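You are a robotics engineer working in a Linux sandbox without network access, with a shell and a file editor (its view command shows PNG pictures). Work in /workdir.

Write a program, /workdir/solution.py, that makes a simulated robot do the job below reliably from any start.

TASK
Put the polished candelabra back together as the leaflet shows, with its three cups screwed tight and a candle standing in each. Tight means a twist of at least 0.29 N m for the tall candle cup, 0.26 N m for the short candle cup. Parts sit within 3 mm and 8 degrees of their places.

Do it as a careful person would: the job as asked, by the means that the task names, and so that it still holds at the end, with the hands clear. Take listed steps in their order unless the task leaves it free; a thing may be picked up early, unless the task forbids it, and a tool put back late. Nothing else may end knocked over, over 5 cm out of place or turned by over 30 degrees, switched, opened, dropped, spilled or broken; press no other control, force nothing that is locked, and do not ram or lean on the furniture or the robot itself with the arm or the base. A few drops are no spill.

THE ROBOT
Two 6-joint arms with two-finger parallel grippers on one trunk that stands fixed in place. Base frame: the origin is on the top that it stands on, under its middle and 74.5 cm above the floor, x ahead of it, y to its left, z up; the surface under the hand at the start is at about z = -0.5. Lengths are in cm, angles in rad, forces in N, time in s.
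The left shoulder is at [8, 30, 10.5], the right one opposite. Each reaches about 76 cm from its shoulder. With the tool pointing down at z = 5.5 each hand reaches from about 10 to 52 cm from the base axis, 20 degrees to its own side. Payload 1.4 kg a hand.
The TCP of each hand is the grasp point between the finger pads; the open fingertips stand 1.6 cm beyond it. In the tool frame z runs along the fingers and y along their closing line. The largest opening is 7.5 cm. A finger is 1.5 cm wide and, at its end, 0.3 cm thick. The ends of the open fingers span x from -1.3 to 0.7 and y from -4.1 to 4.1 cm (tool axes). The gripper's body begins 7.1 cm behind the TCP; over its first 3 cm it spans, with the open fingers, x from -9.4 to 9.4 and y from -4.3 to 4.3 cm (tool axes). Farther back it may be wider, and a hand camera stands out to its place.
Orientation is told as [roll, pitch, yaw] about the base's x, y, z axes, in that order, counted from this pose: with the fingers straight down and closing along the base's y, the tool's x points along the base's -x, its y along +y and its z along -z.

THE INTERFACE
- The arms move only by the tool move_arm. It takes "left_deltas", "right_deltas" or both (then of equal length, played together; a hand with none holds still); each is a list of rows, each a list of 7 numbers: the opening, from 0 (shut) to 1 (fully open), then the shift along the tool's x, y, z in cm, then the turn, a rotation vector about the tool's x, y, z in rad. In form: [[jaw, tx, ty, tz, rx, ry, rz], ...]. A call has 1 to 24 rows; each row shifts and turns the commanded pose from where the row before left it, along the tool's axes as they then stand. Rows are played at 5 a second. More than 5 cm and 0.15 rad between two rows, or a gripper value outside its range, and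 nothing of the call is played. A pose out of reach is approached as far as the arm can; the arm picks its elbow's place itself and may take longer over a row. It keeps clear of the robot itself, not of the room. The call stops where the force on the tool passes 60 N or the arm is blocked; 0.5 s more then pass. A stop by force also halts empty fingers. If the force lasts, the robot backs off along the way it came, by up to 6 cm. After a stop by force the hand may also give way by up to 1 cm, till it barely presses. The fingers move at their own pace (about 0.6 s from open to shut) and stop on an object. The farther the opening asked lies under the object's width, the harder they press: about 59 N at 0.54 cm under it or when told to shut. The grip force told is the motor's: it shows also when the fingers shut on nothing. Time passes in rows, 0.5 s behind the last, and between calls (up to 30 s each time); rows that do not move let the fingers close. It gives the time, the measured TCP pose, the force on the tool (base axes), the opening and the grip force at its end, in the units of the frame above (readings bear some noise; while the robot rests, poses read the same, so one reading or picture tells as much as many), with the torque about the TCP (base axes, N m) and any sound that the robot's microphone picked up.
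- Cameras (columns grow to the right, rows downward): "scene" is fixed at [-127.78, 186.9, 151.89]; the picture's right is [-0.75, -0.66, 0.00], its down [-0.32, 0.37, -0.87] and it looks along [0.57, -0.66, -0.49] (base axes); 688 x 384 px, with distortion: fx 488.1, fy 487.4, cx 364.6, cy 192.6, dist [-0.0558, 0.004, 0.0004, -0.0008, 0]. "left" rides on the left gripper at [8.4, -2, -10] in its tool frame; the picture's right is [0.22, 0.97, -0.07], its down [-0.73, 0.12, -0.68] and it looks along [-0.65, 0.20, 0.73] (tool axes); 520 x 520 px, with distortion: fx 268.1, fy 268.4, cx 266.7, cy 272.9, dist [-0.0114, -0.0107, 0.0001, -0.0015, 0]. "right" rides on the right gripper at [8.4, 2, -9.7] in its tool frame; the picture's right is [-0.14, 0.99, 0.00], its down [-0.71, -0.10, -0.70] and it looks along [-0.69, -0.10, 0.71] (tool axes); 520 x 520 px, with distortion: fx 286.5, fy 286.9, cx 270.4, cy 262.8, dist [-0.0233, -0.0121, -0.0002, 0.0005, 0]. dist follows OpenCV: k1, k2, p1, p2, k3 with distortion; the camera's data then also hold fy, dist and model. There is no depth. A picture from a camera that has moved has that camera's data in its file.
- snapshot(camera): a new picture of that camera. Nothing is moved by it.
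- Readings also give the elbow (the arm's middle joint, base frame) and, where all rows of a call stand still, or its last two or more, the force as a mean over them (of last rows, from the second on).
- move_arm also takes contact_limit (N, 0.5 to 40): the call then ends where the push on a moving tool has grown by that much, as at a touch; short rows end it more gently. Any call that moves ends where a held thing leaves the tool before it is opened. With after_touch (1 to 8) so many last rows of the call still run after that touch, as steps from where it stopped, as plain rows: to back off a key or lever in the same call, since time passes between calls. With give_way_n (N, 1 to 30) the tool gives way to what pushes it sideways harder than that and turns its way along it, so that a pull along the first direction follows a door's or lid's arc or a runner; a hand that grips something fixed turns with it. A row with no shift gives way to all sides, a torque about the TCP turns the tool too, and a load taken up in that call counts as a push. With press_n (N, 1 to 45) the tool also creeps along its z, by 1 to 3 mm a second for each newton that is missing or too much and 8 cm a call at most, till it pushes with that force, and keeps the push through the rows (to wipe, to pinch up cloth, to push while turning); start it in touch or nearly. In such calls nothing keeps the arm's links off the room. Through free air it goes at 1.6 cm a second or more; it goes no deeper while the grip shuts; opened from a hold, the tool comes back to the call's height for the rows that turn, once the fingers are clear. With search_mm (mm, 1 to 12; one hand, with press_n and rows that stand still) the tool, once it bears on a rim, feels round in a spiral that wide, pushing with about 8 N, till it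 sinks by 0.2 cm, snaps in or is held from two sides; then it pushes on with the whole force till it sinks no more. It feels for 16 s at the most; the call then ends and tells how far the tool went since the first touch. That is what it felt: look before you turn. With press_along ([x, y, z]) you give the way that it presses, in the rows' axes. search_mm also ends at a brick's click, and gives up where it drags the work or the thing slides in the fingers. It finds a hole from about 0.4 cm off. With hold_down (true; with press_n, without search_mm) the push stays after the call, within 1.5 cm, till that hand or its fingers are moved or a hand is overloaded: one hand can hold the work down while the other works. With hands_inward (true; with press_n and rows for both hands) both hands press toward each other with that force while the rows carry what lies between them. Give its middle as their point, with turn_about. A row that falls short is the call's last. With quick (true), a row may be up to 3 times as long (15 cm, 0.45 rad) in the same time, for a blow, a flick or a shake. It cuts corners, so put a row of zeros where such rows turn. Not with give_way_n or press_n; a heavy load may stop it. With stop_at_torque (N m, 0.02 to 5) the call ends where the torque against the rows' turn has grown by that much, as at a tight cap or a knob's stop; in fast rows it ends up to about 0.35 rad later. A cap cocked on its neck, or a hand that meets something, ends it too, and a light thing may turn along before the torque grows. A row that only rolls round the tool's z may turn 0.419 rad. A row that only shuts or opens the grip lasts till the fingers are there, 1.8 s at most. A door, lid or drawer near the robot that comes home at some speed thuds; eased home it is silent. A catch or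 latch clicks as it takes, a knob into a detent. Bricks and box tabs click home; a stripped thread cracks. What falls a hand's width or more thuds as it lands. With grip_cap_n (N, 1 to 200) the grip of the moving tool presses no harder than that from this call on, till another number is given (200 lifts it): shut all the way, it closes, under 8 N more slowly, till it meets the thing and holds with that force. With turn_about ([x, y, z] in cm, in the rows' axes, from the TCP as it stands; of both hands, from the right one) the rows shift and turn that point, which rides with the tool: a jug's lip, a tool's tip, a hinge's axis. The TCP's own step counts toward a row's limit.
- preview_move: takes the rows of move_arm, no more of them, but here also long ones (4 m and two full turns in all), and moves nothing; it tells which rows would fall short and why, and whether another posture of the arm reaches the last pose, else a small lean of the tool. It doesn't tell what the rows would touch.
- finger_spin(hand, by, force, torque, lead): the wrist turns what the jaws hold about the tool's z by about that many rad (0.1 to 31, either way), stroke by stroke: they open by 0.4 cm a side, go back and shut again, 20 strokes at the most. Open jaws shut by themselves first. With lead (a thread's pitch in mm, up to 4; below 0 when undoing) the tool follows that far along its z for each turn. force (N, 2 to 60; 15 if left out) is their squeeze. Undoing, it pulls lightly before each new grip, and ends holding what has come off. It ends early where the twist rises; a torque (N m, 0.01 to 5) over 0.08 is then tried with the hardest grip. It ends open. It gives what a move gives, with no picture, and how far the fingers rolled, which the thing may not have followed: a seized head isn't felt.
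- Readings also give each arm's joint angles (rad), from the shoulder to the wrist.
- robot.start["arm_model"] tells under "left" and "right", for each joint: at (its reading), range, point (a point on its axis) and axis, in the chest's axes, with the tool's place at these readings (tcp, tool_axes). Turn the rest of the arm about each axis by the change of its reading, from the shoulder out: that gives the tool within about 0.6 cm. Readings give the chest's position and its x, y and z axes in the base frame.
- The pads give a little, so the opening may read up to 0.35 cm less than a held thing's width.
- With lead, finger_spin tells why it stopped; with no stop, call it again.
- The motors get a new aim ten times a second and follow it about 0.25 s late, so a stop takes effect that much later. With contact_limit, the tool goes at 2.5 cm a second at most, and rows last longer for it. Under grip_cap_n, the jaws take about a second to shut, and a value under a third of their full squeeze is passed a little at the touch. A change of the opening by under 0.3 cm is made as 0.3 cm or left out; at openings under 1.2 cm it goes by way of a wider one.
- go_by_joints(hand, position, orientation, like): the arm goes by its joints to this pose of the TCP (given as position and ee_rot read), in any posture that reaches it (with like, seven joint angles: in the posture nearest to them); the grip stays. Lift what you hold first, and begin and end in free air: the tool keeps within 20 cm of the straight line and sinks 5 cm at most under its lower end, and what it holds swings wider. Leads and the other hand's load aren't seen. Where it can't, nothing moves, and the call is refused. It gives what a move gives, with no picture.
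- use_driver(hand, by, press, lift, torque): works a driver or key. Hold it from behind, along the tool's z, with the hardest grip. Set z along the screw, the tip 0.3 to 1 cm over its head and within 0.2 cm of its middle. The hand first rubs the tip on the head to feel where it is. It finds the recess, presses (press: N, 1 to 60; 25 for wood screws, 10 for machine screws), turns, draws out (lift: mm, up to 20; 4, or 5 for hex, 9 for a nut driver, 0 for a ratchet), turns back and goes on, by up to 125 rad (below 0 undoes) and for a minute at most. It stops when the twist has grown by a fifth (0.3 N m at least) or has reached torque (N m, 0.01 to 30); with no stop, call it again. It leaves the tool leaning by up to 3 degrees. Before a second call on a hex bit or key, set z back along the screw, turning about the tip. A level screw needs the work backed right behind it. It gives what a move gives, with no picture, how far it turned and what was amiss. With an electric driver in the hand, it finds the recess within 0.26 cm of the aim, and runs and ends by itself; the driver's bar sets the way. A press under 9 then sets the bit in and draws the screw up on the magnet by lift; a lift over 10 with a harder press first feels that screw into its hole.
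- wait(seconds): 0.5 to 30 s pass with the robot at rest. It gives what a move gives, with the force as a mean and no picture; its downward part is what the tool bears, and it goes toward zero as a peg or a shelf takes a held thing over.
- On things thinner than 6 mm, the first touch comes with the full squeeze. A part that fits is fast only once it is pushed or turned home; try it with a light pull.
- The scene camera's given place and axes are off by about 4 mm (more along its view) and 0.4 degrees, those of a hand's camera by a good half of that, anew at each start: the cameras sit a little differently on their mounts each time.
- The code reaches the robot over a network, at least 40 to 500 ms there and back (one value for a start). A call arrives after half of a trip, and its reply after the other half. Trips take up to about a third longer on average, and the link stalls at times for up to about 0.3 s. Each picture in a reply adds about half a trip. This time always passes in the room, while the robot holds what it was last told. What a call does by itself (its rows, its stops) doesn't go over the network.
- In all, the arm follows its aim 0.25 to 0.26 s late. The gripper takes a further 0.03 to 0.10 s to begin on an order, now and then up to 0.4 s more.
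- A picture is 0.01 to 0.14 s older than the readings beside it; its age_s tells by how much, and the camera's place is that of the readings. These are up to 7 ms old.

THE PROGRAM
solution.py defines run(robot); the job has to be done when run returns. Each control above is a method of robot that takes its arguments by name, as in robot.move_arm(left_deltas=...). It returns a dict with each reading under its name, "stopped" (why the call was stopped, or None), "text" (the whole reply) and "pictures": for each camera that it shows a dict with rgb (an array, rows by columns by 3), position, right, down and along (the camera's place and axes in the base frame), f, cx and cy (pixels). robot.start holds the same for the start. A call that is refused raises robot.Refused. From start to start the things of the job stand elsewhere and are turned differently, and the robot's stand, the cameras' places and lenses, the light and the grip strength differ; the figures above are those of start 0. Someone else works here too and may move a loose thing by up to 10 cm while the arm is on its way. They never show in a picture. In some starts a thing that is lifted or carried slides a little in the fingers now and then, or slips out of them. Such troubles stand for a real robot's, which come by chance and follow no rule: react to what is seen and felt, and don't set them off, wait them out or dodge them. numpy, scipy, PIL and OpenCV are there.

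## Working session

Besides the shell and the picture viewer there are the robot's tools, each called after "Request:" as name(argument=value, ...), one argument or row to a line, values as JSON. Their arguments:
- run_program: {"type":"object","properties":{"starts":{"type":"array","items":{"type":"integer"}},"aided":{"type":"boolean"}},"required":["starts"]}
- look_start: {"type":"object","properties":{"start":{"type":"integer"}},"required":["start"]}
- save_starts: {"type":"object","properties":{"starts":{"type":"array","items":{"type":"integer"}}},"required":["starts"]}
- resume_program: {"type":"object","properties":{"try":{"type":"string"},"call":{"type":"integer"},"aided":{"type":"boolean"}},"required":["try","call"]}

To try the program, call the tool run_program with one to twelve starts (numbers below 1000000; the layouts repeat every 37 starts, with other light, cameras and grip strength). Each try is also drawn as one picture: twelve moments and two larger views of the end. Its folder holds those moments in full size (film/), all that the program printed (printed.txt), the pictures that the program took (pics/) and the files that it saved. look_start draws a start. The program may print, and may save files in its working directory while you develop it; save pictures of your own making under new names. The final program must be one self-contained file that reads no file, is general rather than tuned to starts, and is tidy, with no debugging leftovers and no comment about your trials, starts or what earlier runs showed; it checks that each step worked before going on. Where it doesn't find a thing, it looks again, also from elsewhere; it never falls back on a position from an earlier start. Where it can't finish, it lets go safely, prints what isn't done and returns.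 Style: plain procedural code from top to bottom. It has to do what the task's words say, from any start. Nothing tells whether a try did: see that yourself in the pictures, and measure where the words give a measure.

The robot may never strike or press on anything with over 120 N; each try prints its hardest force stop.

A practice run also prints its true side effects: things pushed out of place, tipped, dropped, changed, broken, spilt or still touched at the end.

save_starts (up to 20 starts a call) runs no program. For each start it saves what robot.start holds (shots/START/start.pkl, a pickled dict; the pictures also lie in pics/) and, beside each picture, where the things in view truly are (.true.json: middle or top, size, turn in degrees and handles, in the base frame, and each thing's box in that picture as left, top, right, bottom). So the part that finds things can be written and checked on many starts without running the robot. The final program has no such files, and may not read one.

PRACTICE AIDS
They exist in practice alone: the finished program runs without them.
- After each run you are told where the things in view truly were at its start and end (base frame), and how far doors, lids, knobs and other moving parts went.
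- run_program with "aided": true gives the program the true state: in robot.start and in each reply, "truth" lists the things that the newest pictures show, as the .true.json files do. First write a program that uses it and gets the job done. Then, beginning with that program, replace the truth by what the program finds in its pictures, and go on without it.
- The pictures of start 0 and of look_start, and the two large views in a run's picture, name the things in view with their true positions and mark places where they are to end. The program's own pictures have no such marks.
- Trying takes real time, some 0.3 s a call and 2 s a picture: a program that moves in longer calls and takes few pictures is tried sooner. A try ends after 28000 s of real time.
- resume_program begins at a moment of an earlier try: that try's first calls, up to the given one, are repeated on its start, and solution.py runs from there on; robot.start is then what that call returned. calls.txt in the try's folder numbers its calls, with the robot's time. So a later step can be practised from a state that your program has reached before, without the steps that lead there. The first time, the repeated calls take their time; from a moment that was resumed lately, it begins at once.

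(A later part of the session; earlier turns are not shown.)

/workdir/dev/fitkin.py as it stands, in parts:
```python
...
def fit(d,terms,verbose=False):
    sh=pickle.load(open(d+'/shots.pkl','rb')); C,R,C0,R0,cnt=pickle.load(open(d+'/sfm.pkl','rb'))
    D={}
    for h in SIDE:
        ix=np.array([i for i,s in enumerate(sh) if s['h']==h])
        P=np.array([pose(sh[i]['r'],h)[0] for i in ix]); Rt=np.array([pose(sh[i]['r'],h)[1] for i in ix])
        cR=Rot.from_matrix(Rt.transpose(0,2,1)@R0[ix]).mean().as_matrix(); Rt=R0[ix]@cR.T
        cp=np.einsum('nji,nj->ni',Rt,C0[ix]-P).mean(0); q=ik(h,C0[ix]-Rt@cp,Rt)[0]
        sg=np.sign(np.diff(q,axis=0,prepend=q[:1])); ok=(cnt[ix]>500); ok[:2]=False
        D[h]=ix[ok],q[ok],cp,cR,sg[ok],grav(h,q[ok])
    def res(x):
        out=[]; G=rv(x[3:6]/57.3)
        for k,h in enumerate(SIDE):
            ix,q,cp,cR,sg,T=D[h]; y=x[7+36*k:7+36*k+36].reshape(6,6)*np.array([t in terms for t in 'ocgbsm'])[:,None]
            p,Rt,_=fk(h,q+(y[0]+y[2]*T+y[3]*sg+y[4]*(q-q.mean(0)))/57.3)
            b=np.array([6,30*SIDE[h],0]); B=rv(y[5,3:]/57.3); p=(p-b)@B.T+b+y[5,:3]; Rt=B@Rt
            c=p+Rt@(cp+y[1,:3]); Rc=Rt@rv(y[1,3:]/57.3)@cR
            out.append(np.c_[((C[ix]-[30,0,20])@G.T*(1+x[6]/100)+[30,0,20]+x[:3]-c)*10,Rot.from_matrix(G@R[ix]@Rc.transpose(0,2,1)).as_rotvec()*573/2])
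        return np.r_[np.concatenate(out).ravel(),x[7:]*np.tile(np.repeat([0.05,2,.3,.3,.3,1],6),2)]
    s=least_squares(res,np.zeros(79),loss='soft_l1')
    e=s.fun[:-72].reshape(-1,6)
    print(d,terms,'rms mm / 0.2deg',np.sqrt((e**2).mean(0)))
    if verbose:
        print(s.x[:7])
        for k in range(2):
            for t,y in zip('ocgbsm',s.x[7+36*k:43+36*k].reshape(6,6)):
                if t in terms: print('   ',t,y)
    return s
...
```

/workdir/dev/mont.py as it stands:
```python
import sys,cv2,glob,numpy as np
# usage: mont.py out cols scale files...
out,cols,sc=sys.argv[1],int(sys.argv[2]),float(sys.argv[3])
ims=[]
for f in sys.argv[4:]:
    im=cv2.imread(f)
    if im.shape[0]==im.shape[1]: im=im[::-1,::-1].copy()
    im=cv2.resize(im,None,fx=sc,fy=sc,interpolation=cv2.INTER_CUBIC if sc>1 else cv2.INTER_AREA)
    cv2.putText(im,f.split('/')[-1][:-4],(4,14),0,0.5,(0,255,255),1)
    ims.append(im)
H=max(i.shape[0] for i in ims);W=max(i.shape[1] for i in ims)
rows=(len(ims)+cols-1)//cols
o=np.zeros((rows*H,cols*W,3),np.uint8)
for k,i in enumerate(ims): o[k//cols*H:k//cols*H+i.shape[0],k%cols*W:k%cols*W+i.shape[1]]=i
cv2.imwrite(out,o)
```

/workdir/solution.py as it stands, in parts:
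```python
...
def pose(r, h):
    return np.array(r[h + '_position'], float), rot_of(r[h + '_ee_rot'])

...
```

```bash
mkdir -p /workdir/dev/src; cd /workdir; cat > dev/src/a_kin.py <<'E'
"""Puts the candelabra together: stem, arm, tall cup, drip pans, short cups, candles.

Lengths are in cm and angles in rad. A pose is a pair (position, rotation matrix) in the base frame.
"""
import cv2
import numpy as np
from scipy import ndimage
from scipy.spatial.transform import Rotation

# ---------------------------------------------------------------- geometry

UP = np.array([0.0, 0.0, 1.0])
DOWN = np.diag([-1.0, 1.0, -1.0])


def norm(v):
    return np.linalg.norm(v, axis=-1)


def unit(v):
    v = np.asarray(v, float)
    return v / np.maximum(norm(v), 1e-9)[..., None]


def turn(vector):
    return Rotation.from_rotvec(vector).as_matrix()


def turn_vector(R):
    return Rotation.from_matrix(R).as_rotvec()


def about(axis, angle):
    """Rotations about the x (0), y (1) or z (2) axis."""
    angle = np.asarray(angle, float)
    R = np.zeros(angle.shape + (3, 3))
    j, k = (axis + 1) % 3, (axis + 2) % 3
    R[..., axis, axis] = 1
    R[..., j, j] = R[..., k, k] = np.cos(angle)
    R[..., k, j] = np.sin(angle)
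    R[..., j, k] = -np.sin(angle)
    return R


def inverse(R):
    return np.swapaxes(R, -1, -2)


def angle_between(a, b):
    return np.arccos(np.clip((unit(a) * unit(b)).sum(-1), -1, 1))


def swing(a, b):
    """The shortest rotation that takes direction a to direction b."""
    return turn(unit(np.cross(a, b) + [1e-12, 0, 0]) * angle_between(a, b))


def heading(v):
    return np.arctan2(v[..., 1], v[..., 0])


def wrap(angle, period=2 * np.pi):
    return (angle + period / 2) % period - period / 2


def grid(*axes):
    return [g.ravel() for g in np.meshgrid(*axes, indexing='ij')]


# ---------------------------------------------------------------- the arms

SIDE = {'left': 1.0, 'right': -1.0}
OTHER = {'left': 'right', 'right': 'left'}
UPPER_ARM, FOREARM, FOREARM_BEND, WRIST = 26.40, 25.226, 0.2403, 7.40
TCP_FROM_WRIST = np.array([4.40, 0.0, 16.63])
JOINT_LOW = np.array([-2.5, -1.536, 0.035, -1.536, -1.536, -2.059])
JOINT_HIGH = np.array([2.5, 2.059, 3.054, 1.536, 1.536, 2.059])

# What the readings miss, for each arm: six joint offsets, six joint flexes (per N m),
# and the shift and turn of the camera on its bracket.
ERROR_MEAN = np.r_[np.zeros(6), np.radians([0, 0.045, 0.05, 0.17, 0.6, 0.1]), np.zeros(6)]
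ERROR_SPREAD = np.r_[np.radians([3, 0.7, 0.7, 3, 3, 3, 0.01, 0.04, 0.06, 0.15, 0.3, 0.4]),
                     0.3, 0.25, 0.3, np.radians([0.25, 0.25, 0.25])]
ERROR = {hand: ERROR_MEAN.copy() for hand in SIDE}
MOUNT = {}


def shoulder(hand):
    return np.array([6.0, 30.0 * SIDE[hand], 10.5])


def mirrored(hand, q):
    """Joint angles of the right arm, for either arm."""
    s = -SIDE[hand]
    return np.asarray(q) * [s, 1, 1, 1, s, s]


def forward(hand, q):
    """Tool position, tool rotation and the places of the joints."""
    a = np.moveaxis(np.asarray(q, float), -1, 0)
    out = np.stack([np.cos(a[0]), np.sin(a[0]), 0 * a[0]], -1)
    pitch = a[1] + a[2] + a[3]
    joints = [shoulder(hand) + 2 * out]
    for length, lean in (UPPER_ARM, a[1]), (FOREARM, a[1] + a[2] - FOREARM_BEND), (WRIST, pitch):
        joints.append(joints[-1] + length * (np.sin(lean)[..., None] * out + np.cos(lean)[..., None] * UP))
    R = about(2, a[0]) @ about(1, pitch - np.pi) @ about(0, -a[4]) @ DOWN @ about(2, a[5])
    return joints[-1] + R @ TCP_FROM_WRIST, R, np.stack(joints, -2)


def backward(hand, p, R):
    """Joint angles for a tool pose; out of reach, the elbow comes out straight."""
    w = p - R @ TCP_FROM_WRIST - shoulder(hand)
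    M = about(2, -heading(w)) @ R @ DOWN
    pitch = np.arctan2(M[..., 0, 2], M[..., 2, 2]) + np.pi
    r = norm(w[..., :2]) - 2 - WRIST * np.sin(pitch)
    z = w[..., 2] - WRIST * np.cos(pitch)
    bend = np.arccos(np.clip((r * r + z * z - UPPER_ARM ** 2 - FOREARM ** 2) / (2 * UPPER_ARM * FOREARM), -1, 1))
    lean = np.arctan2(r, z) - np.arctan2(FOREARM * np.sin(bend), UPPER_ARM + FOREARM * np.cos(bend))
    elbow = bend + FOREARM_BEND
    return np.stack([heading(w), lean, elbow, pitch - lean - elbow, np.arcsin(np.clip(M[..., 1, 2], -1, 1)),
                     -np.arctan2(M[..., 1, 0], M[..., 1, 1])], -1)


def gravity_torques(hand, q):
    _, R, joints = forward(hand, q)
    j = np.moveaxis(joints, -2, 0)
    masses = [((j[0] + j[1]) / 2, 1.47), ((j[1] + j[2]) / 2, 0.98), (0.3 * j[2] + 0.7 * j[3], 0.47),
              (j[3] + R @ [0, 0, 2.0], 0.4), (j[3] + R @ [1.5, 0, 8.0], 0.75)]
    across = about(2, q[..., 0])[..., 1]
    axes = [across, across, across, (R @ about(2, -q[..., 5]))[..., 0], R[..., 2]]
    torques = np.zeros(q.shape)
    for k, axis in enumerate(axes):
        lever = sum((centre - j[min(k, 3)]) * mass for centre, mass in masses[k:])
        torques[..., k + 1] = 0.0981 * (lever[..., 0] * axis[..., 1] - lever[..., 1] * axis[..., 0])
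    return torques


def joint_errors(hand, q, error):
    return error[:6] + error[6:12] * gravity_torques(hand, q)


def motor_angles(hand, p, R):
    """What the motors have to read for the tool to be truly at a pose."""
    q = backward(hand, p, R)
    return q - joint_errors(hand, q - ERROR[hand][:6], ERROR[hand])


def true_pose(hand, q):
    return forward(hand, q + joint_errors(hand, q, ERROR[hand]))[:2]


def joint_margin(hand, p, R):
    """How far the joints stay from their ends and from a straight elbow; below 0 out of reach."""
    q = backward(hand, p, R)
    both = np.stack([q, q - ERROR[hand][:6]])
    return np.minimum(np.minimum(both - JOINT_LOW, JOINT_HIGH - both).min(-1).min(0), (q[..., 2] - 0.55) / 2)


def camera_pose(hand, p, R, error):
    return p + R @ (MOUNT[hand][0] + error[12:15]), R @ turn(error[15:]) @ MOUNT[hand][1]


def read_pose(reply, hand):
    R = Rotation.from_euler('xyz', reply[hand + '_ee_rot']).as_matrix() @ DOWN
    return np.array(reply[hand + '_position'], float), R


E
cat > dev/src/b_cal.py <<'E'
# ---------------------------------------------------------------- pictures and calibration

def picture_axes(picture):
    return Rotation.from_matrix(np.c_[picture['right'], picture['down'], picture['along']]).as_matrix()


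def note_mount(reply, hand):
    p, R = read_pose(reply, hand)
    picture = reply['pictures'][hand]
    MOUNT[hand] = R.T @ (picture['position'] - p), R.T @ picture_axes(picture)


def make_view(hand, picture, width):
    """A hand's picture without distortion, with the true poses of its camera and tool."""
    K = np.array([[picture['f'], 0, picture['cx']], [0, picture.get('fy', picture['f']), picture['cy']], [0, 0, 1]])
    size = picture['rgb'].shape[1::-1]
    maps = cv2.initUndistortRectifyMap(K, np.array(picture.get('dist', np.zeros(5))), None, K, size, cv2.CV_32FC1)
    R = picture_axes(picture) @ MOUNT[hand][1].T
    view = {'hand': hand, 'K': K, 'width': width, 'q': backward(hand, picture['position'] - R @ MOUNT[hand][0], R),
            'rgb': cv2.remap(np.ascontiguousarray(picture['rgb']), *maps, cv2.INTER_CUBIC,
                             borderMode=cv2.BORDER_REPLICATE)}
    place_view(view, np.zeros(6))
    return view


def place_view(view, play):
    view['tool'] = true_pose(view['hand'], view['q'] + play)
    view['p'], view['R'] = camera_pose(view['hand'], *view['tool'], ERROR[view['hand']])


def project(view, points):
    """Pixels and depths of points."""
    c = (points - view['p']) @ view['R'] @ view['K'].T
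    return c[..., :2] / np.maximum(c[..., 2:], 0.3), c[..., 2]


def rays(view, pixels):
    """Directions of pixels, in the camera's axes."""
    return unit(np.c_[pixels, np.ones(len(pixels))] @ np.linalg.inv(view['K']).T)


def matched_rays(views):
    """For each two views that overlap: their numbers and the rays to the spots that both show."""
    sift = cv2.SIFT_create(contrastThreshold=0.012, nfeatures=2500)
    spots, looks, pairs = [], [], []
    for view in views:
        grey = cv2.cvtColor(view['rgb'], cv2.COLOR_RGB2GRAY)
        keys, look = sift.detectAndCompute(cv2.normalize(grey, None, 0, 255, cv2.NORM_MINMAX), None)
        spots.append(rays(view, np.array([key.pt for key in keys]) - 0.25))
        looks.append(np.sqrt(look / np.maximum(look.sum(1, keepdims=True), 1)))
    for i, first in enumerate(views):
        for j, second in enumerate(views[:i]):
            alike = looks[i] @ looks[j].T
            own, partner = np.arange(len(alike)), alike.argmax(1)
            best, mutual = alike[own, partner], alike.argmax(0)[partner] == own
            alike[own, partner] = 0
            a, b = spots[i], spots[j][partner]
            miss = np.cross(a @ first['R'].T, b @ second['R'].T) @ unit(first['p'] - second['p'])
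            keep = mutual & (1 - best < 0.65 * (1 - alike.max(1))) & (np.abs(miss) < 0.2) & (norm(a - b) > 0.02)
            if keep.sum() < 20:
                continue
            a, b = a[keep], b[keep]
            _, inliers = cv2.findEssentialMat(a[:, :2] / a[:, 2:], b[:, :2] / b[:, 2:], np.eye(3), cv2.RANSAC,
                                              0.999, 0.004)
            if inliers is not None and np.count_nonzero(inliers) >= 15:
                pairs.append((i, j, a[inliers[:, 0] > 0], b[inliers[:, 0] > 0]))
    return pairs


def camera_slopes(view, play):
    """How a view's camera shifts and turns with its arm's errors (18) and the play of its joints (6)."""
    hand = view['hand']
    q = view['q'] + play
    steps = np.vstack([np.zeros(6), 1e-5 * np.eye(6)])
    p, R = camera_pose(hand, *true_pose(hand, q + steps), ERROR[hand])
    joints = np.c_[p[1:] - p[0], turn_vector(R[1:] @ R[0].T)].T / 1e-5
    return np.c_[joints, joints * gravity_torques(hand, q), np.kron(np.eye(2), view['tool'][1])], joints


def calibrate(views):
    """Finds the arms' errors that make the rays of matched spots meet. Gives the typical miss in rad."""
    pairs = matched_rays(views)
    n = len(views)
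    mean = np.r_[ERROR_MEAN, ERROR_MEAN, np.zeros(6 * n)]
    trust = 1 / np.r_[ERROR_SPREAD, ERROR_SPREAD, np.tile(np.radians([0.06, 0.04, 0.04, 0.08, 0.1, 0.12]), n)] ** 2
    x = mean.copy()
    for step in range(26):
        ERROR['left'], ERROR['right'] = x[:18].copy(), x[18:36].copy()
        slopes = np.zeros((6 * n, len(x)))
        for k, view in enumerate(views):
            own, arm = slice(36 + 6 * k, 42 + 6 * k), slice(0, 18) if view['hand'] == 'left' else slice(18, 36)
            place_view(view, x[own])
            slopes[6 * k:6 * k + 6, arm], slopes[6 * k:6 * k + 6, own] = camera_slopes(view, x[own])
        H, g, misses = np.zeros((6 * n, 6 * n)), np.zeros(6 * n), [[1.0]]
        tolerance = max(0.0012, 0.06 * 0.75 ** step)
        for i, j, a, b in pairs:
            a, b, t = a @ views[i]['R'].T, b @ views[j]['R'].T, views[i]['p'] - views[j]['p']
            ab, bt, ta = np.cross(a, b), np.cross(b, t), np.cross(t, a)
            size = np.hypot(norm(bt), norm(ta))
            miss = ab @ t / size
            grow = (miss / size)[:, None]
            shift = ab - grow * (np.cross(a, ta) + np.cross(bt, b))
            J = np.c_[shift, np.cross(a, bt) - grow * (a @ t)[:, None] * ta,
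                      -shift, np.cross(b, ta) + grow * (b @ t)[:, None] * bt] / size[:, None]
            weight = min(1.0, 60 / len(miss)) / (tolerance ** 2 + miss ** 2)
            index = np.r_[6 * i:6 * i + 6, 6 * j:6 * j + 6]
            H[np.ix_(index, index)] += J.T @ (J * weight[:, None])
            g[index] += J.T @ (weight * miss)
            misses.append(np.abs(miss))
        x -= np.linalg.solve(slopes.T @ H @ slopes + np.diag(trust), slopes.T @ g + trust * (x - mean))
    return np.median(np.concatenate(misses))


E
cat > dev/exp1.py <<'E'

import pickle, os, time
np.set_printoptions(precision=2, suppress=True, linewidth=200)
CMD = {}; JAW = {'left': 1.0, 'right': 1.0}; LAST = {}; SHOTS = []
SURVEY = [[-0.12, -0.56, 1.98, 1.3, 0.4, 1.48], [0.52, 0.56, 1.17, 1.35, -1.0, 1.71], [-0.21, -0.23, 2.09, 1.12, -1.1, 1.68], [0.55, -0.37, 2.35, 0.2, -0.82, 1.4], [0.58, 0.29, 1.53, 1.38, -1.13, -0.0], [1.12, 0.02, 1.47, 1.25, -0.1, -0.99], [1.41, -0.24, 2.15, 1.13, 0.95, -1.57], [-0.16, -0.33, 1.87, 1.42, 0.12, -1.78]]
PARK = [-0.1, -0.7, 1.9, 1.1, 0, 0]
def log(*a): print(*a, file=open('log.txt', 'a'), flush=True)
def begin(robot):
    LAST['r'] = robot.start
    for h in SIDE: CMD[h] = read_pose(robot.start, h); note_mount(robot.start, h)
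def play(robot, h, poses, **kw):
    rows = []; p, R = CMD[h]
    for p1, R1 in poses:
        rows.append([JAW[h], *(R.T @ (p1 - p)).tolist(), *turn_vector(R.T @ R1).tolist()]); p, R = p1, R1
    for i in range(0, len(rows), 24):
        r = robot.move_arm(**{h + '_deltas': rows[i:i + 24]}, **kw)
        if r['stopped']: log('STOP', r['stopped']); break
    CMD[h] = p, R; LAST['r'] = r
    return r
def jmove(robot, h, *goals):
    poses = []; q0 = backward(h, *CMD[h])
    for q1 in goals:
        for n in range(1, 99):
            P, Rs, _ = forward(h, np.linspace(q0, q1, n + 1))
            if norm(np.diff(P, axis=0)).max() < 4.9 and norm(turn_vector(Rs[1:] @ inverse(Rs[:-1]))).max() < 0.148: break
        poses += list(zip(P[1:], Rs[1:])); q0 = q1
    return play(robot, h, poses)
def snap(robot, h, tag=''):
    s = robot.snapshot(camera=h)
    pic = dict(s['pictures'][h]); v = make_view(h, pic, LAST['r'][h + '_gripper_width'])
    pic['rgb'] = cv2.imencode('.png', pic['rgb'])[1]
    SHOTS.append(dict(h=h, tag=tag, pic=pic, r={k: v for k, v in LAST['r'].items() if k not in ('pictures', 'text')}, truth=s.get('truth')))
    return v
def dump(): pickle.dump((SHOTS, MOUNT, ERROR), open('shots.pkl', 'wb'))
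def survey(robot):
    views = []
    for h in SIDE: jmove(robot, h, [backward(h, *CMD[h])[0], 0.2, 1.25, 1.3, 0, 0], mirrored(h, PARK))
    for h in SIDE:
        for q in SURVEY:
            jmove(robot, h, mirrored(h, q)); views.append(snap(robot, h, 'survey'))
        jmove(robot, h, mirrored(h, PARK))
    t = time.process_time(); m = calibrate(views); log('cal', m * 250, time.process_time() - t)
    for h in SIDE: log(h, np.degrees(ERROR[h][:12]), ERROR[h][12:15], np.degrees(ERROR[h][15:]))
    return views
BODY = np.array([[0,4,1.6],[0,-4,1.6],[-9,6,-8],[-9,-6,-8],[11,4,-10],[11,-4,-10]])
def aim(h, target, cam, spot=(0, -0.35), zmin=1.5):
    """motor angles that put the camera near cam, with the target at a spot of the picture"""
    d = unit(np.array(target, float) - cam); ray = MOUNT[h][1] @ unit([spot[0], spot[1], 1])
    R = turn(np.outer(np.linspace(-np.pi, np.pi, 73), d)) @ swing(ray, d)
    p = cam - R @ MOUNT[h][0]
    low = (p[:, None] + BODY @ inverse(R))[:, :, 2].min(1)
    m = joint_margin(h, p, R); s = np.where((m > 0.03) & (low > zmin), np.minimum(m, 0.2) * 10 + np.minimum(low, 14), -99); k = s.argmax()
    return None if s[k] < -50 else motor_angles(h, p[k], R[k])
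E
cat dev/src/a_kin.py dev/src/b_cal.py dev/exp1.py > solution.py; cat >> solution.py <<'E'
def run(robot):
    begin(robot)
    survey(robot)
    T = {}
    for s in SHOTS:
        for t in s['truth']: T[t['name'], tuple(t['centre'])] = t
    # the left gripper, seen by the right camera
    for q, jaw in ([-0.7, -0.1, 1.55, 1.3, 0, -1.57], 1), ([-0.7, -0.1, 1.55, 1.3, 0, 0], 1), ([-0.7, -0.1, 1.55, 1.3, 0, 1.57], 1), ([-0.7, -0.1, 1.55, 1.3, 0, 0], 0.3), ([-0.7, -0.5, 2.3, 0, 0, 0], 1), ([-0.7, -0.5, 2.3, 0, 0, 0], 0.3):
        JAW['left'] = jaw; jmove(robot, 'left', np.array(q)); play(robot, 'left', [CMD['left']] * 3)
        p, R = true_pose('left', np.array(q)); c = p + R @ [0, 0, -9]
        for cam in [c + [6, -24, 0], c + [14, -20, -5]]:
            q2 = aim('right', c, cam, (0, -0.3), 14)
            if q2 is not None: jmove(robot, 'right', q2); snap(robot, 'right', 'gripper')
        jmove(robot, 'right', mirrored('right', PARK))
    for jaw in 0.6, 0.4, 0.2, 0.0, 1.0:
        JAW['left'] = jaw; play(robot, 'left', [CMD['left']] * 3); snap(robot, 'left', 'jaw')
    jmove(robot, 'left', mirrored('left', PARK))
    for (name, c), t in T.items():
        if name.split()[-1] not in ('stem', 'arm', 'pan', 'cup', 'foot'): continue
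        c = np.array(c); h = 'left' if c[1] > 0 else 'right'
        n = 0
        for el, az, d in [(0.25, 0, 10), (0.5, 0, 10), (0.8, 0.8, 11), (1.4, 0, 13), (0.9, -0.8, 12)]:
            a = heading(shoulder(h) - c) + az; d *= 1.4 if name[-4:] in ('foot', ' arm') else 1
            q2 = aim(h, c, c + d * np.array([np.cos(el) * np.cos(a), np.cos(el) * np.sin(a), np.sin(el)]), (0, -0.45), 13.5 if name[-4:] == 'foot' else 7.5)
            if q2 is None: continue
            p, R = true_pose(h, q2); B = p + BODY @ R.T
            B = np.vstack([B, (B[:, None] + B[None]).reshape(-1, 3) / 2])
            if any(((norm(B[:, :2] - k[1][:2]) < 3.5) & (B[:, 2] < 13.5)).any() for k in T if k[0][-4:] in ('foot', 'ndle')) or (B[:, 0] - B[:, 2] * 0.5).max() > 47 or norm(B[:, :2] - shoulder(h)[:2]).min() < 9 or norm(B[:, :2] - [-3, 0]).min() < 9: continue
            qh = q2.copy(); qh[1] -= 0.2; qh[2] -= 0.3
            jmove(robot, h, qh, q2); snap(robot, h, name); jmove(robot, h, qh)
        jmove(robot, h, mirrored(h, PARK))
    dump()
E
```

```text
(no output)
```

Request:
run_program(
  starts=[5,6],
  aided=true,
)

```text
start 5: the program ran to its end; ended at 195 s after 95 calls; force stops 0; side effects: none; picture: runs/006_start5/film.png
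truly, at the start (base frame, cm): turned stem middle [20.7, 5.4, 3.3], turned -130.0 degrees; scrolled arm middle [45.7, 13.7, 1.6], turned -57.0 degrees; short striped candle middle [44.6, -26.4, 6.1], turned -24.0 degrees; drip pan middle [32.5, 9.9, 1.0], turned -128.0 degrees; short striped candle middle [44.5, -31.6, 6.1], turned 138.0 degrees; drip pan middle [41.2, -18.1, 1.0], turned 166.0 degrees; short striped candle middle [44.4, -36.9, 6.1], turned 172.0 degrees; tall candle cup middle [25.7, 1.0, 3.0], turned -85.0 degrees; short candle cup middle [24.6, -13.3, 1.8], turned -5.0 degrees; green project board middle [35.5, -7.1, 1.1], turned -91.0 degrees; candelabra foot middle [35.5, -7.1, 6.0], turned -91.0 degrees; candelabra leaflet middle [63.5, -7.7, 12.8], turned -91.0 degrees; tumbler middle [33.8, 68.1, 21.5], turned 140.0 degrees; yellow t-shirt middle [24.3, -64.9, 1.7], its own corners (two of the hem, then the upper outer ends) [[19.3, -67.1, -0.1], [24.8, -64.3, -0.3], [27.5, -71.1, -0.3], [20.2, -53.3, -0.3]], the middle of its top edge [29.0, -61.4, -0.3], 22% lying open
truly, at the end (base frame, cm): turned stem middle [20.7, 5.4, 3.3], turned -130.0 degrees; scrolled arm middle [45.7, 13.7, 1.6], turned -57.0 degrees; short striped candle middle [44.6, -26.4, 6.1], turned -24.0 degrees; drip pan middle [32.5, 9.9, 1.0], turned -128.0 degrees; short striped candle middle [44.5, -31.6, 6.1], turned 138.0 degrees; drip pan middle [41.2, -18.1, 1.0], turned 166.0 degrees; short striped candle middle [44.4, -36.9, 6.1], turned 172.0 degrees; tall candle cup middle [25.7, 1.0, 3.0], turned -85.0 degrees; short candle cup middle [18.1, 18.9, 1.2], turned 61.0 degrees; candelabra foot middle [35.5, -7.1, 6.0], turned -91.0 degrees; green project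 board middle [35.5, -7.1, 1.1], turned -91.0 degrees; tumbler middle [33.8, 68.1, 21.5], turned 140.0 degrees; yellow t-shirt middle [24.3, -64.9, 1.7], its own corners (two of the hem, then the upper outer ends) [[19.3, -67.1, -0.1], [24.8, -64.3, -0.3], [27.5, -71.1, -0.3], [20.2, -53.3, -0.3]], the middle of its top edge [29.0, -61.4, -0.3], 22% lying open

start 6: the program ran to its end; ended at 210 s after 106 calls; force stops 0; side effects: none; picture: runs/006_start6/film.png
truly, at the start (base frame, cm): turned stem middle [20.6, -19.5, 3.6], turned -15.0 degrees; scrolled arm middle [38.2, 19.0, 1.8], turned 134.0 degrees; short striped candle middle [45.8, -17.6, 6.5], turned -61.0 degrees; drip pan middle [28.4, 21.0, 1.2], turned -175.0 degrees; short striped candle middle [46.6, -23.0, 6.5], turned 71.0 degrees; drip pan middle [45.7, -9.1, 1.2], turned 33.0 degrees; short striped candle middle [47.4, -28.3, 6.5], turned -96.0 degrees; tall candle cup middle [24.5, -4.8, 3.3], turned 4.0 degrees; short candle cup middle [19.0, 16.7, 2.0], turned -100.0 degrees; short candle cup middle [20.3, -0.8, 2.0], turned 130.0 degrees; candelabra foot middle [33.2, 0.4, 6.3], turned -82.0 degrees; yellow t-shirt middle [32.0, -58.5, 1.9], its own corners (two of the hem, then the upper outer ends) [[27.4, -61.5, 0.0], [32.3, -57.8, -0.1], [36.1, -64.1, -0.2], [26.0, -47.8, -0.1]], the middle of its top edge [36.0, -54.3, -0.1], 22% lying open; green project board middle [33.2, 0.4, 1.3], turned -82.0 degrees; candelabra leaflet middle [61.0, 4.5, 13.0], turned -82.0 degrees
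truly, at the end (base frame, cm): turned stem middle [20.6, -19.5, 3.6], turned -15.0 degrees; scrolled arm middle [38.2, 19.0, 1.8], turned 134.0 degrees; short striped candle middle [45.8, -17.6, 6.5], turned -61.0 degrees; drip pan middle [28.4, 21.0, 1.2], turned -175.0 degrees; short striped candle middle [46.6, -23.0, 6.5], turned 71.0 degrees; drip pan middle [45.7, -9.1, 1.2], turned 33.0 degrees; short striped candle middle [47.4, -28.3, 6.5], turned -96.0 degrees; tall candle cup middle [24.5, -4.8, 3.3], turned 4.0 degrees; short candle cup middle [19.0, 16.7, 2.0], turned -100.0 degrees; short candle cup middle [20.3, -0.8, 2.0], turned 130.0 degrees; yellow t-shirt middle [32.0, -58.5, 1.9], its own corners (two of the hem, then the upper outer ends) [[27.4, -61.5, 0.0], [32.3, -57.8, -0.1], [36.1, -64.1, -0.2], [26.0, -47.8, -0.1]], the middle of its top edge [36.0, -54.3, -0.1], 22% lying open; candelabra foot middle [33.2, 0.4, 6.3], turned -82.0 degrees; tumbler middle [16.2, 70.6, 22.0], turned -172.0 degrees; green project board middle [33.2, 0.4, 1.3], turned -82.0 degrees
```

```bash
cd /workdir; cat runs/006_*/log.txt; ls runs/006_start6/pics/*.png | wc -l;  python3 dev/mont.py /tmp/a.png 7 0.42 $(ls runs/006_start6/pics/*.png | grep -v 000_ | tail -n +17)
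```

```text
cal 0.12351744258146943 8.209506993
left [-1.11  0.22 -0.03 -1.19 -0.28  1.63  0.    0.04  0.04  0.24  0.46  0.02] [-0.39  0.05  0.34] [ 0.02 -0.28  0.01]
right [-0.98  0.58  0.22  1.44  0.08 -0.93  0.    0.02  0.07  0.24  0.5   0.16] [-0.08  0.09  0.15] [-0.13  0.06 -0.03]
cal 0.13310462183887423 9.910908766
left [ 1.02  0.23  0.2   3.42 -0.65 -1.9   0.    0.01  0.09  0.26  0.58  0.19] [-0.29  0.03  0.1 ] [-0.01  0.05 -0.01]
right [ 1.35 -0.07 -0.48  1.46  1.55 -1.67  0.    0.04  0.09  0.34  0.6   0.11] [-0.1  -0.16 -0.21] [-0.28 -0.08  0.02]
39
```

View /tmp/a.png

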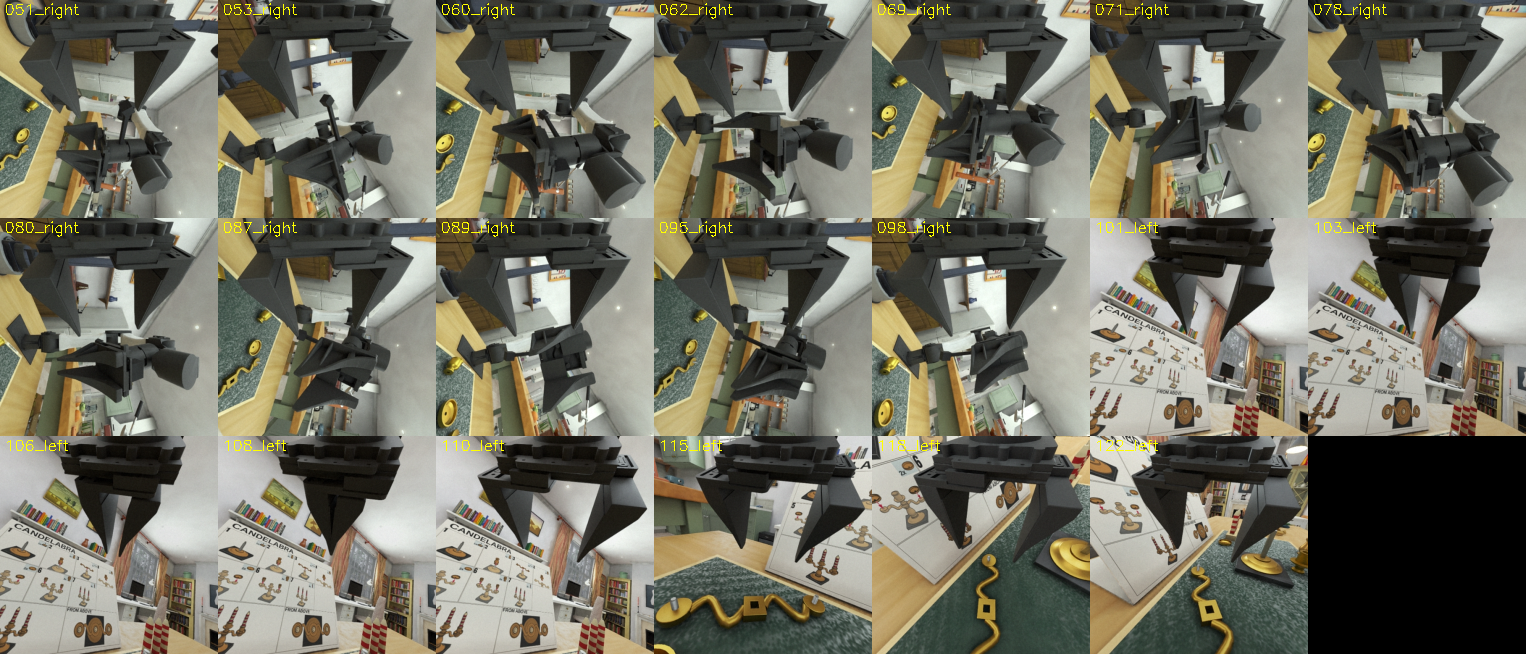

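```bash
cd /workdir; cat > dev/off.py <<'E'
import glob,pickle,sys,time,os
for _f in sorted(glob.glob('/workdir/dev/src/*.py')): exec(compile(open(_f).read(),_f,'exec'))
np.set_printoptions(precision=2,suppress=True,linewidth=200)
def load(d):
    sh,M,E=pickle.load(open(d+'/shots.pkl','rb'))[:3]
    MOUNT.update(M); ERROR.update(E); V=[]
    for s in sh:
        pic=dict(s['pic']); pic['rgb']=cv2.imdecode(pic['rgb'],1)
        v=make_view(s['h'],pic,s['r'][s['h']+'_gripper_width']); v['s']=s; V.append(v)
    T={}
    for s in sh[:16]:
        for t in s['truth'] or []: T[t['name'],tuple(t['centre'])]=t
    return V,list(T.values())
def ortho(v,o,ex,ey,xr,yr,ppc,gridstep=1,lab=2):
    xs=np.arange(xr[0],xr[1],1/ppc); ys=np.arange(yr[1],yr[0],-1/ppc)
    P=np.array(o,float)+xs[None,:,None]*np.array(ex)+ys[:,None,None]*np.array(ey)
    uv,z=project(v,P); uv[z<0.5]=-9
    im=cv2.remap(v['rgb'][:,:,::-1].copy(),uv[...,0].astype('f4'),uv[...,1].astype('f4'),cv2.INTER_CUBIC)
    return addgrid(im,xr,yr,ppc,gridstep,lab) if gridstep else im
def addgrid(im,xr,yr,ppc,gridstep=1,lab=2):
    g=im.copy()
    for k in range(int(np.ceil(xr[0]/gridstep)),int(xr[1]/gridstep)+1):
        u=int(round((k*gridstep-xr[0])*ppc)); cv2.line(g,(u,0),(u,9999),(255,255,0) if k%lab else (0,0,255),1)
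    for k in range(int(np.ceil(yr[0]/gridstep)),int(yr[1]/gridstep)+1):
        u=int(round((yr[1]-k*gridstep)*ppc)); cv2.line(g,(0,u),(9999,u),(255,255,0) if k%lab else (0,0,255),1)
    im=cv2.addWeighted(im,.72,g,.28,0)
    for k in range(-200,200,lab):
        cv2.putText(im,'%g'%(k*gridstep),(int((k*gridstep-xr[0])*ppc),12),0,.4,(255,0,255),1); cv2.putText(im,'%g'%(k*gridstep),(0,int((yr[1]-k*gridstep)*ppc)),0,.4,(255,0,255),1)
    return im
def tile(ims,cols,out='/tmp/a.png'):
    H=max(i.shape[0] for i in ims);W=max(i.shape[1] for i in ims)
    o=np.zeros(((len(ims)+cols-1)//cols*H,cols*W,3),np.uint8)
    for k,i in enumerate(ims): o[k//cols*H:k//cols*H+i.shape[0],k%cols*W:k%cols*W+i.shape[1]]=i
    cv2.imwrite(out,o)
E
cat > /tmp/t.py <<'E'
exec(open('dev/off.py').read())
V,T=load('runs/006_start6')
ims=[]
for v in V:
    v['rgb']=(255*(v['rgb']/255.)**.55).astype('u1')
    if v['s']['tag']=='gripper':
        p,R=true_pose('left',backward('left',*read_pose(v['s']['r'],'left'))); c=R.T@(v['p']-p); print(c)
        k=np.abs(c+[0,0,6]).argmax()
        ax={0:(R[:,1],-R[:,2],(-13,13),(-3,27)),1:(R[:,0],-R[:,2],(-13,13),(-3,27)),2:(R[:,1],R[:,0],(-13,13),(-15,15))}[k]
        im=ortho(v,p+R@[0,0,-8]*(k==2)+R@[-4.4,0,0]*(k==0),*ax,17); cv2.putText(im,str(c.round()),(30,40),0,.6,(0,0,255),2); ims.append(im)
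tile([ims[i] for i in (0,2,3,4,7,9)],3)
E
python3 /tmp/t.py
```

```text
[ 15.89 -18.55  -2.64]
[  7.75 -20.71   2.95]
[-18.31 -16.    -3.11]
[-20.92  -7.88   2.82]
[-16.01  18.29  -3.06]
[-8.02 20.81  2.87]
[-18.84 -15.95  -3.22]
[-21.03  -7.83   2.78]
[ -6.09 -15.67   9.82]
[-2.84 -7.51 15.  ]
[ -5.76 -15.7   10.01]
[-2.7  -7.48 15.04]
```

View /tmp/a.png

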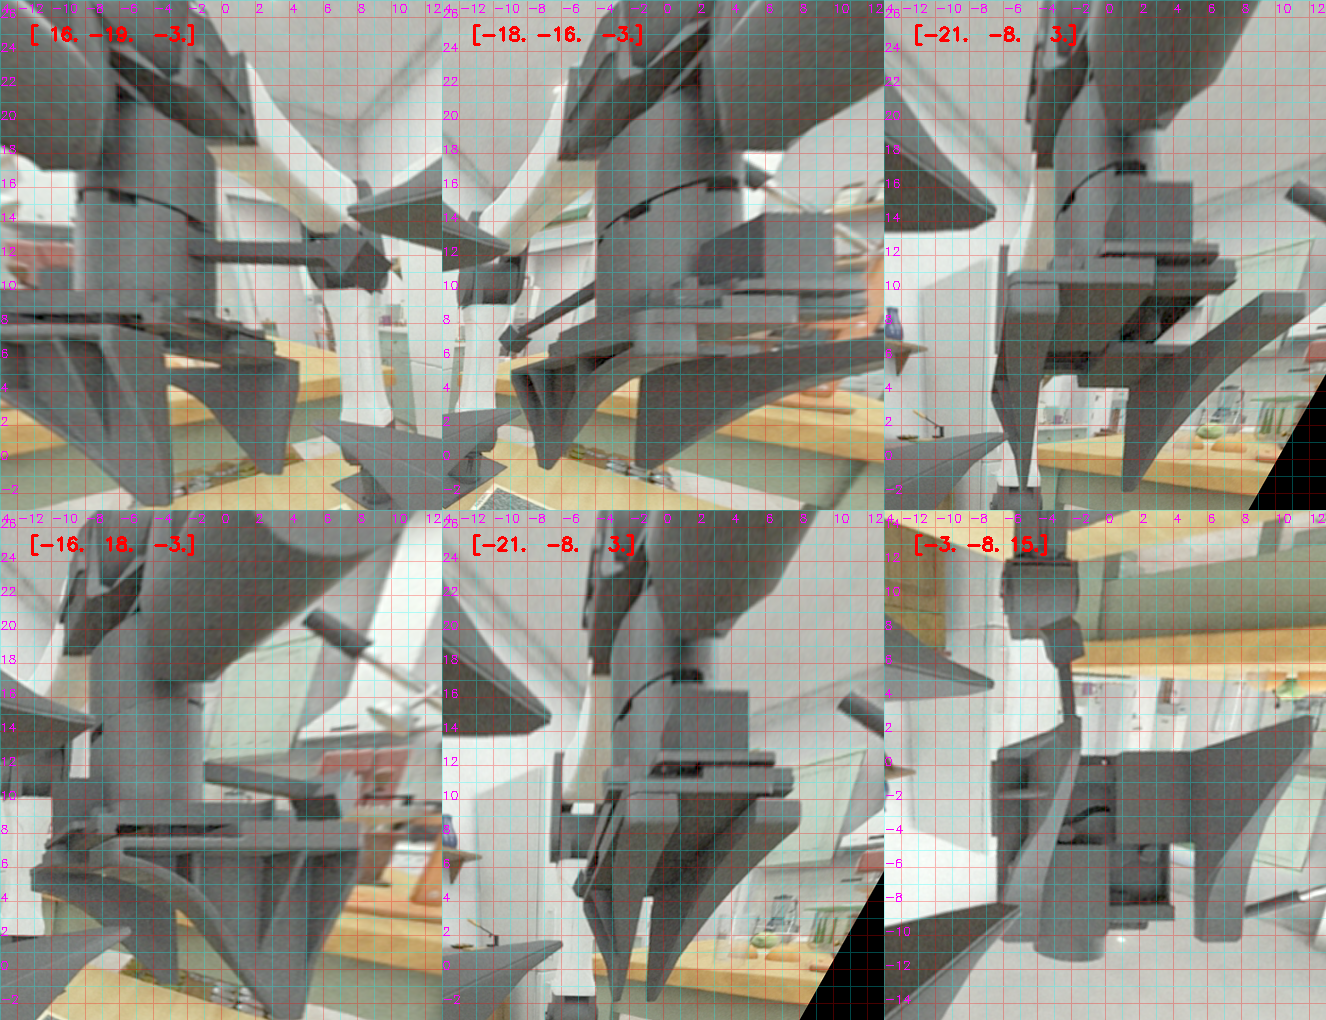

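```bash
cd /workdir; cat > /tmp/t.py <<'E'
exec(open('dev/off.py').read())
V,T=load('runs/006_start6')
ims=[]
G=[v for v in V if v['s']['tag']=='gripper']
for i,y in (0,3.75),(2,3.75),(8,3.75):
    v=dict(G[i]);v['rgb']=(255*(v['rgb']/255.)**.55).astype('u1')
    p,R=true_pose('left',backward('left',*read_pose(v['s']['r'],'left')))
    ims.append(ortho(v,p+R@[0,y,0],R[:,0],-R[:,2],(-11,5),(-3,10),30))
J=[v for v in V if v['s']['tag']=='jaw']
for v in J[-1],J[1],J[3]:
    v=dict(v);v['rgb']=(255*(v['rgb']/255.)**.55).astype('u1'); p,R=v['tool']; print(v['width'])
    ims.append(ortho(v,p+R@[0.7,0,0],R[:,1],R@[0.28,0,-1],(-8,8),(-3,10),30))
tile(ims,3)
f=[t for t in T if 'foot' in t['name']][0]; Rb=about(2,np.radians(f['yaw'])); o=np.array([*f['centre'][:2],f['foot_top_z'][0]])
st=np.array([ortho(v,o,Rb[:,0],Rb[:,1],(-38,38),(-26,24),20,0) for v in V[:16]]).astype('f4')
bad=(st.max(3)-st.min(3)<9)&(st.max(3)<100); st[bad]=np.nan
cv2.imwrite('/tmp/b.png',addgrid(np.nan_to_num(np.nanmedian(st,0)).astype('u1'),(-38,38),(-26,24),20,2,2))
E
python3 /tmp/t.py 2>&1 | grep -v -i warn
```

```text
  cv2.imwrite('/tmp/b.png',addgrid(np.nan_to_num(np.nanmedian(st,0)).astype('u1'),(-38,38),(-26,24),20,2,2))
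7.43
3.01
0.0
```

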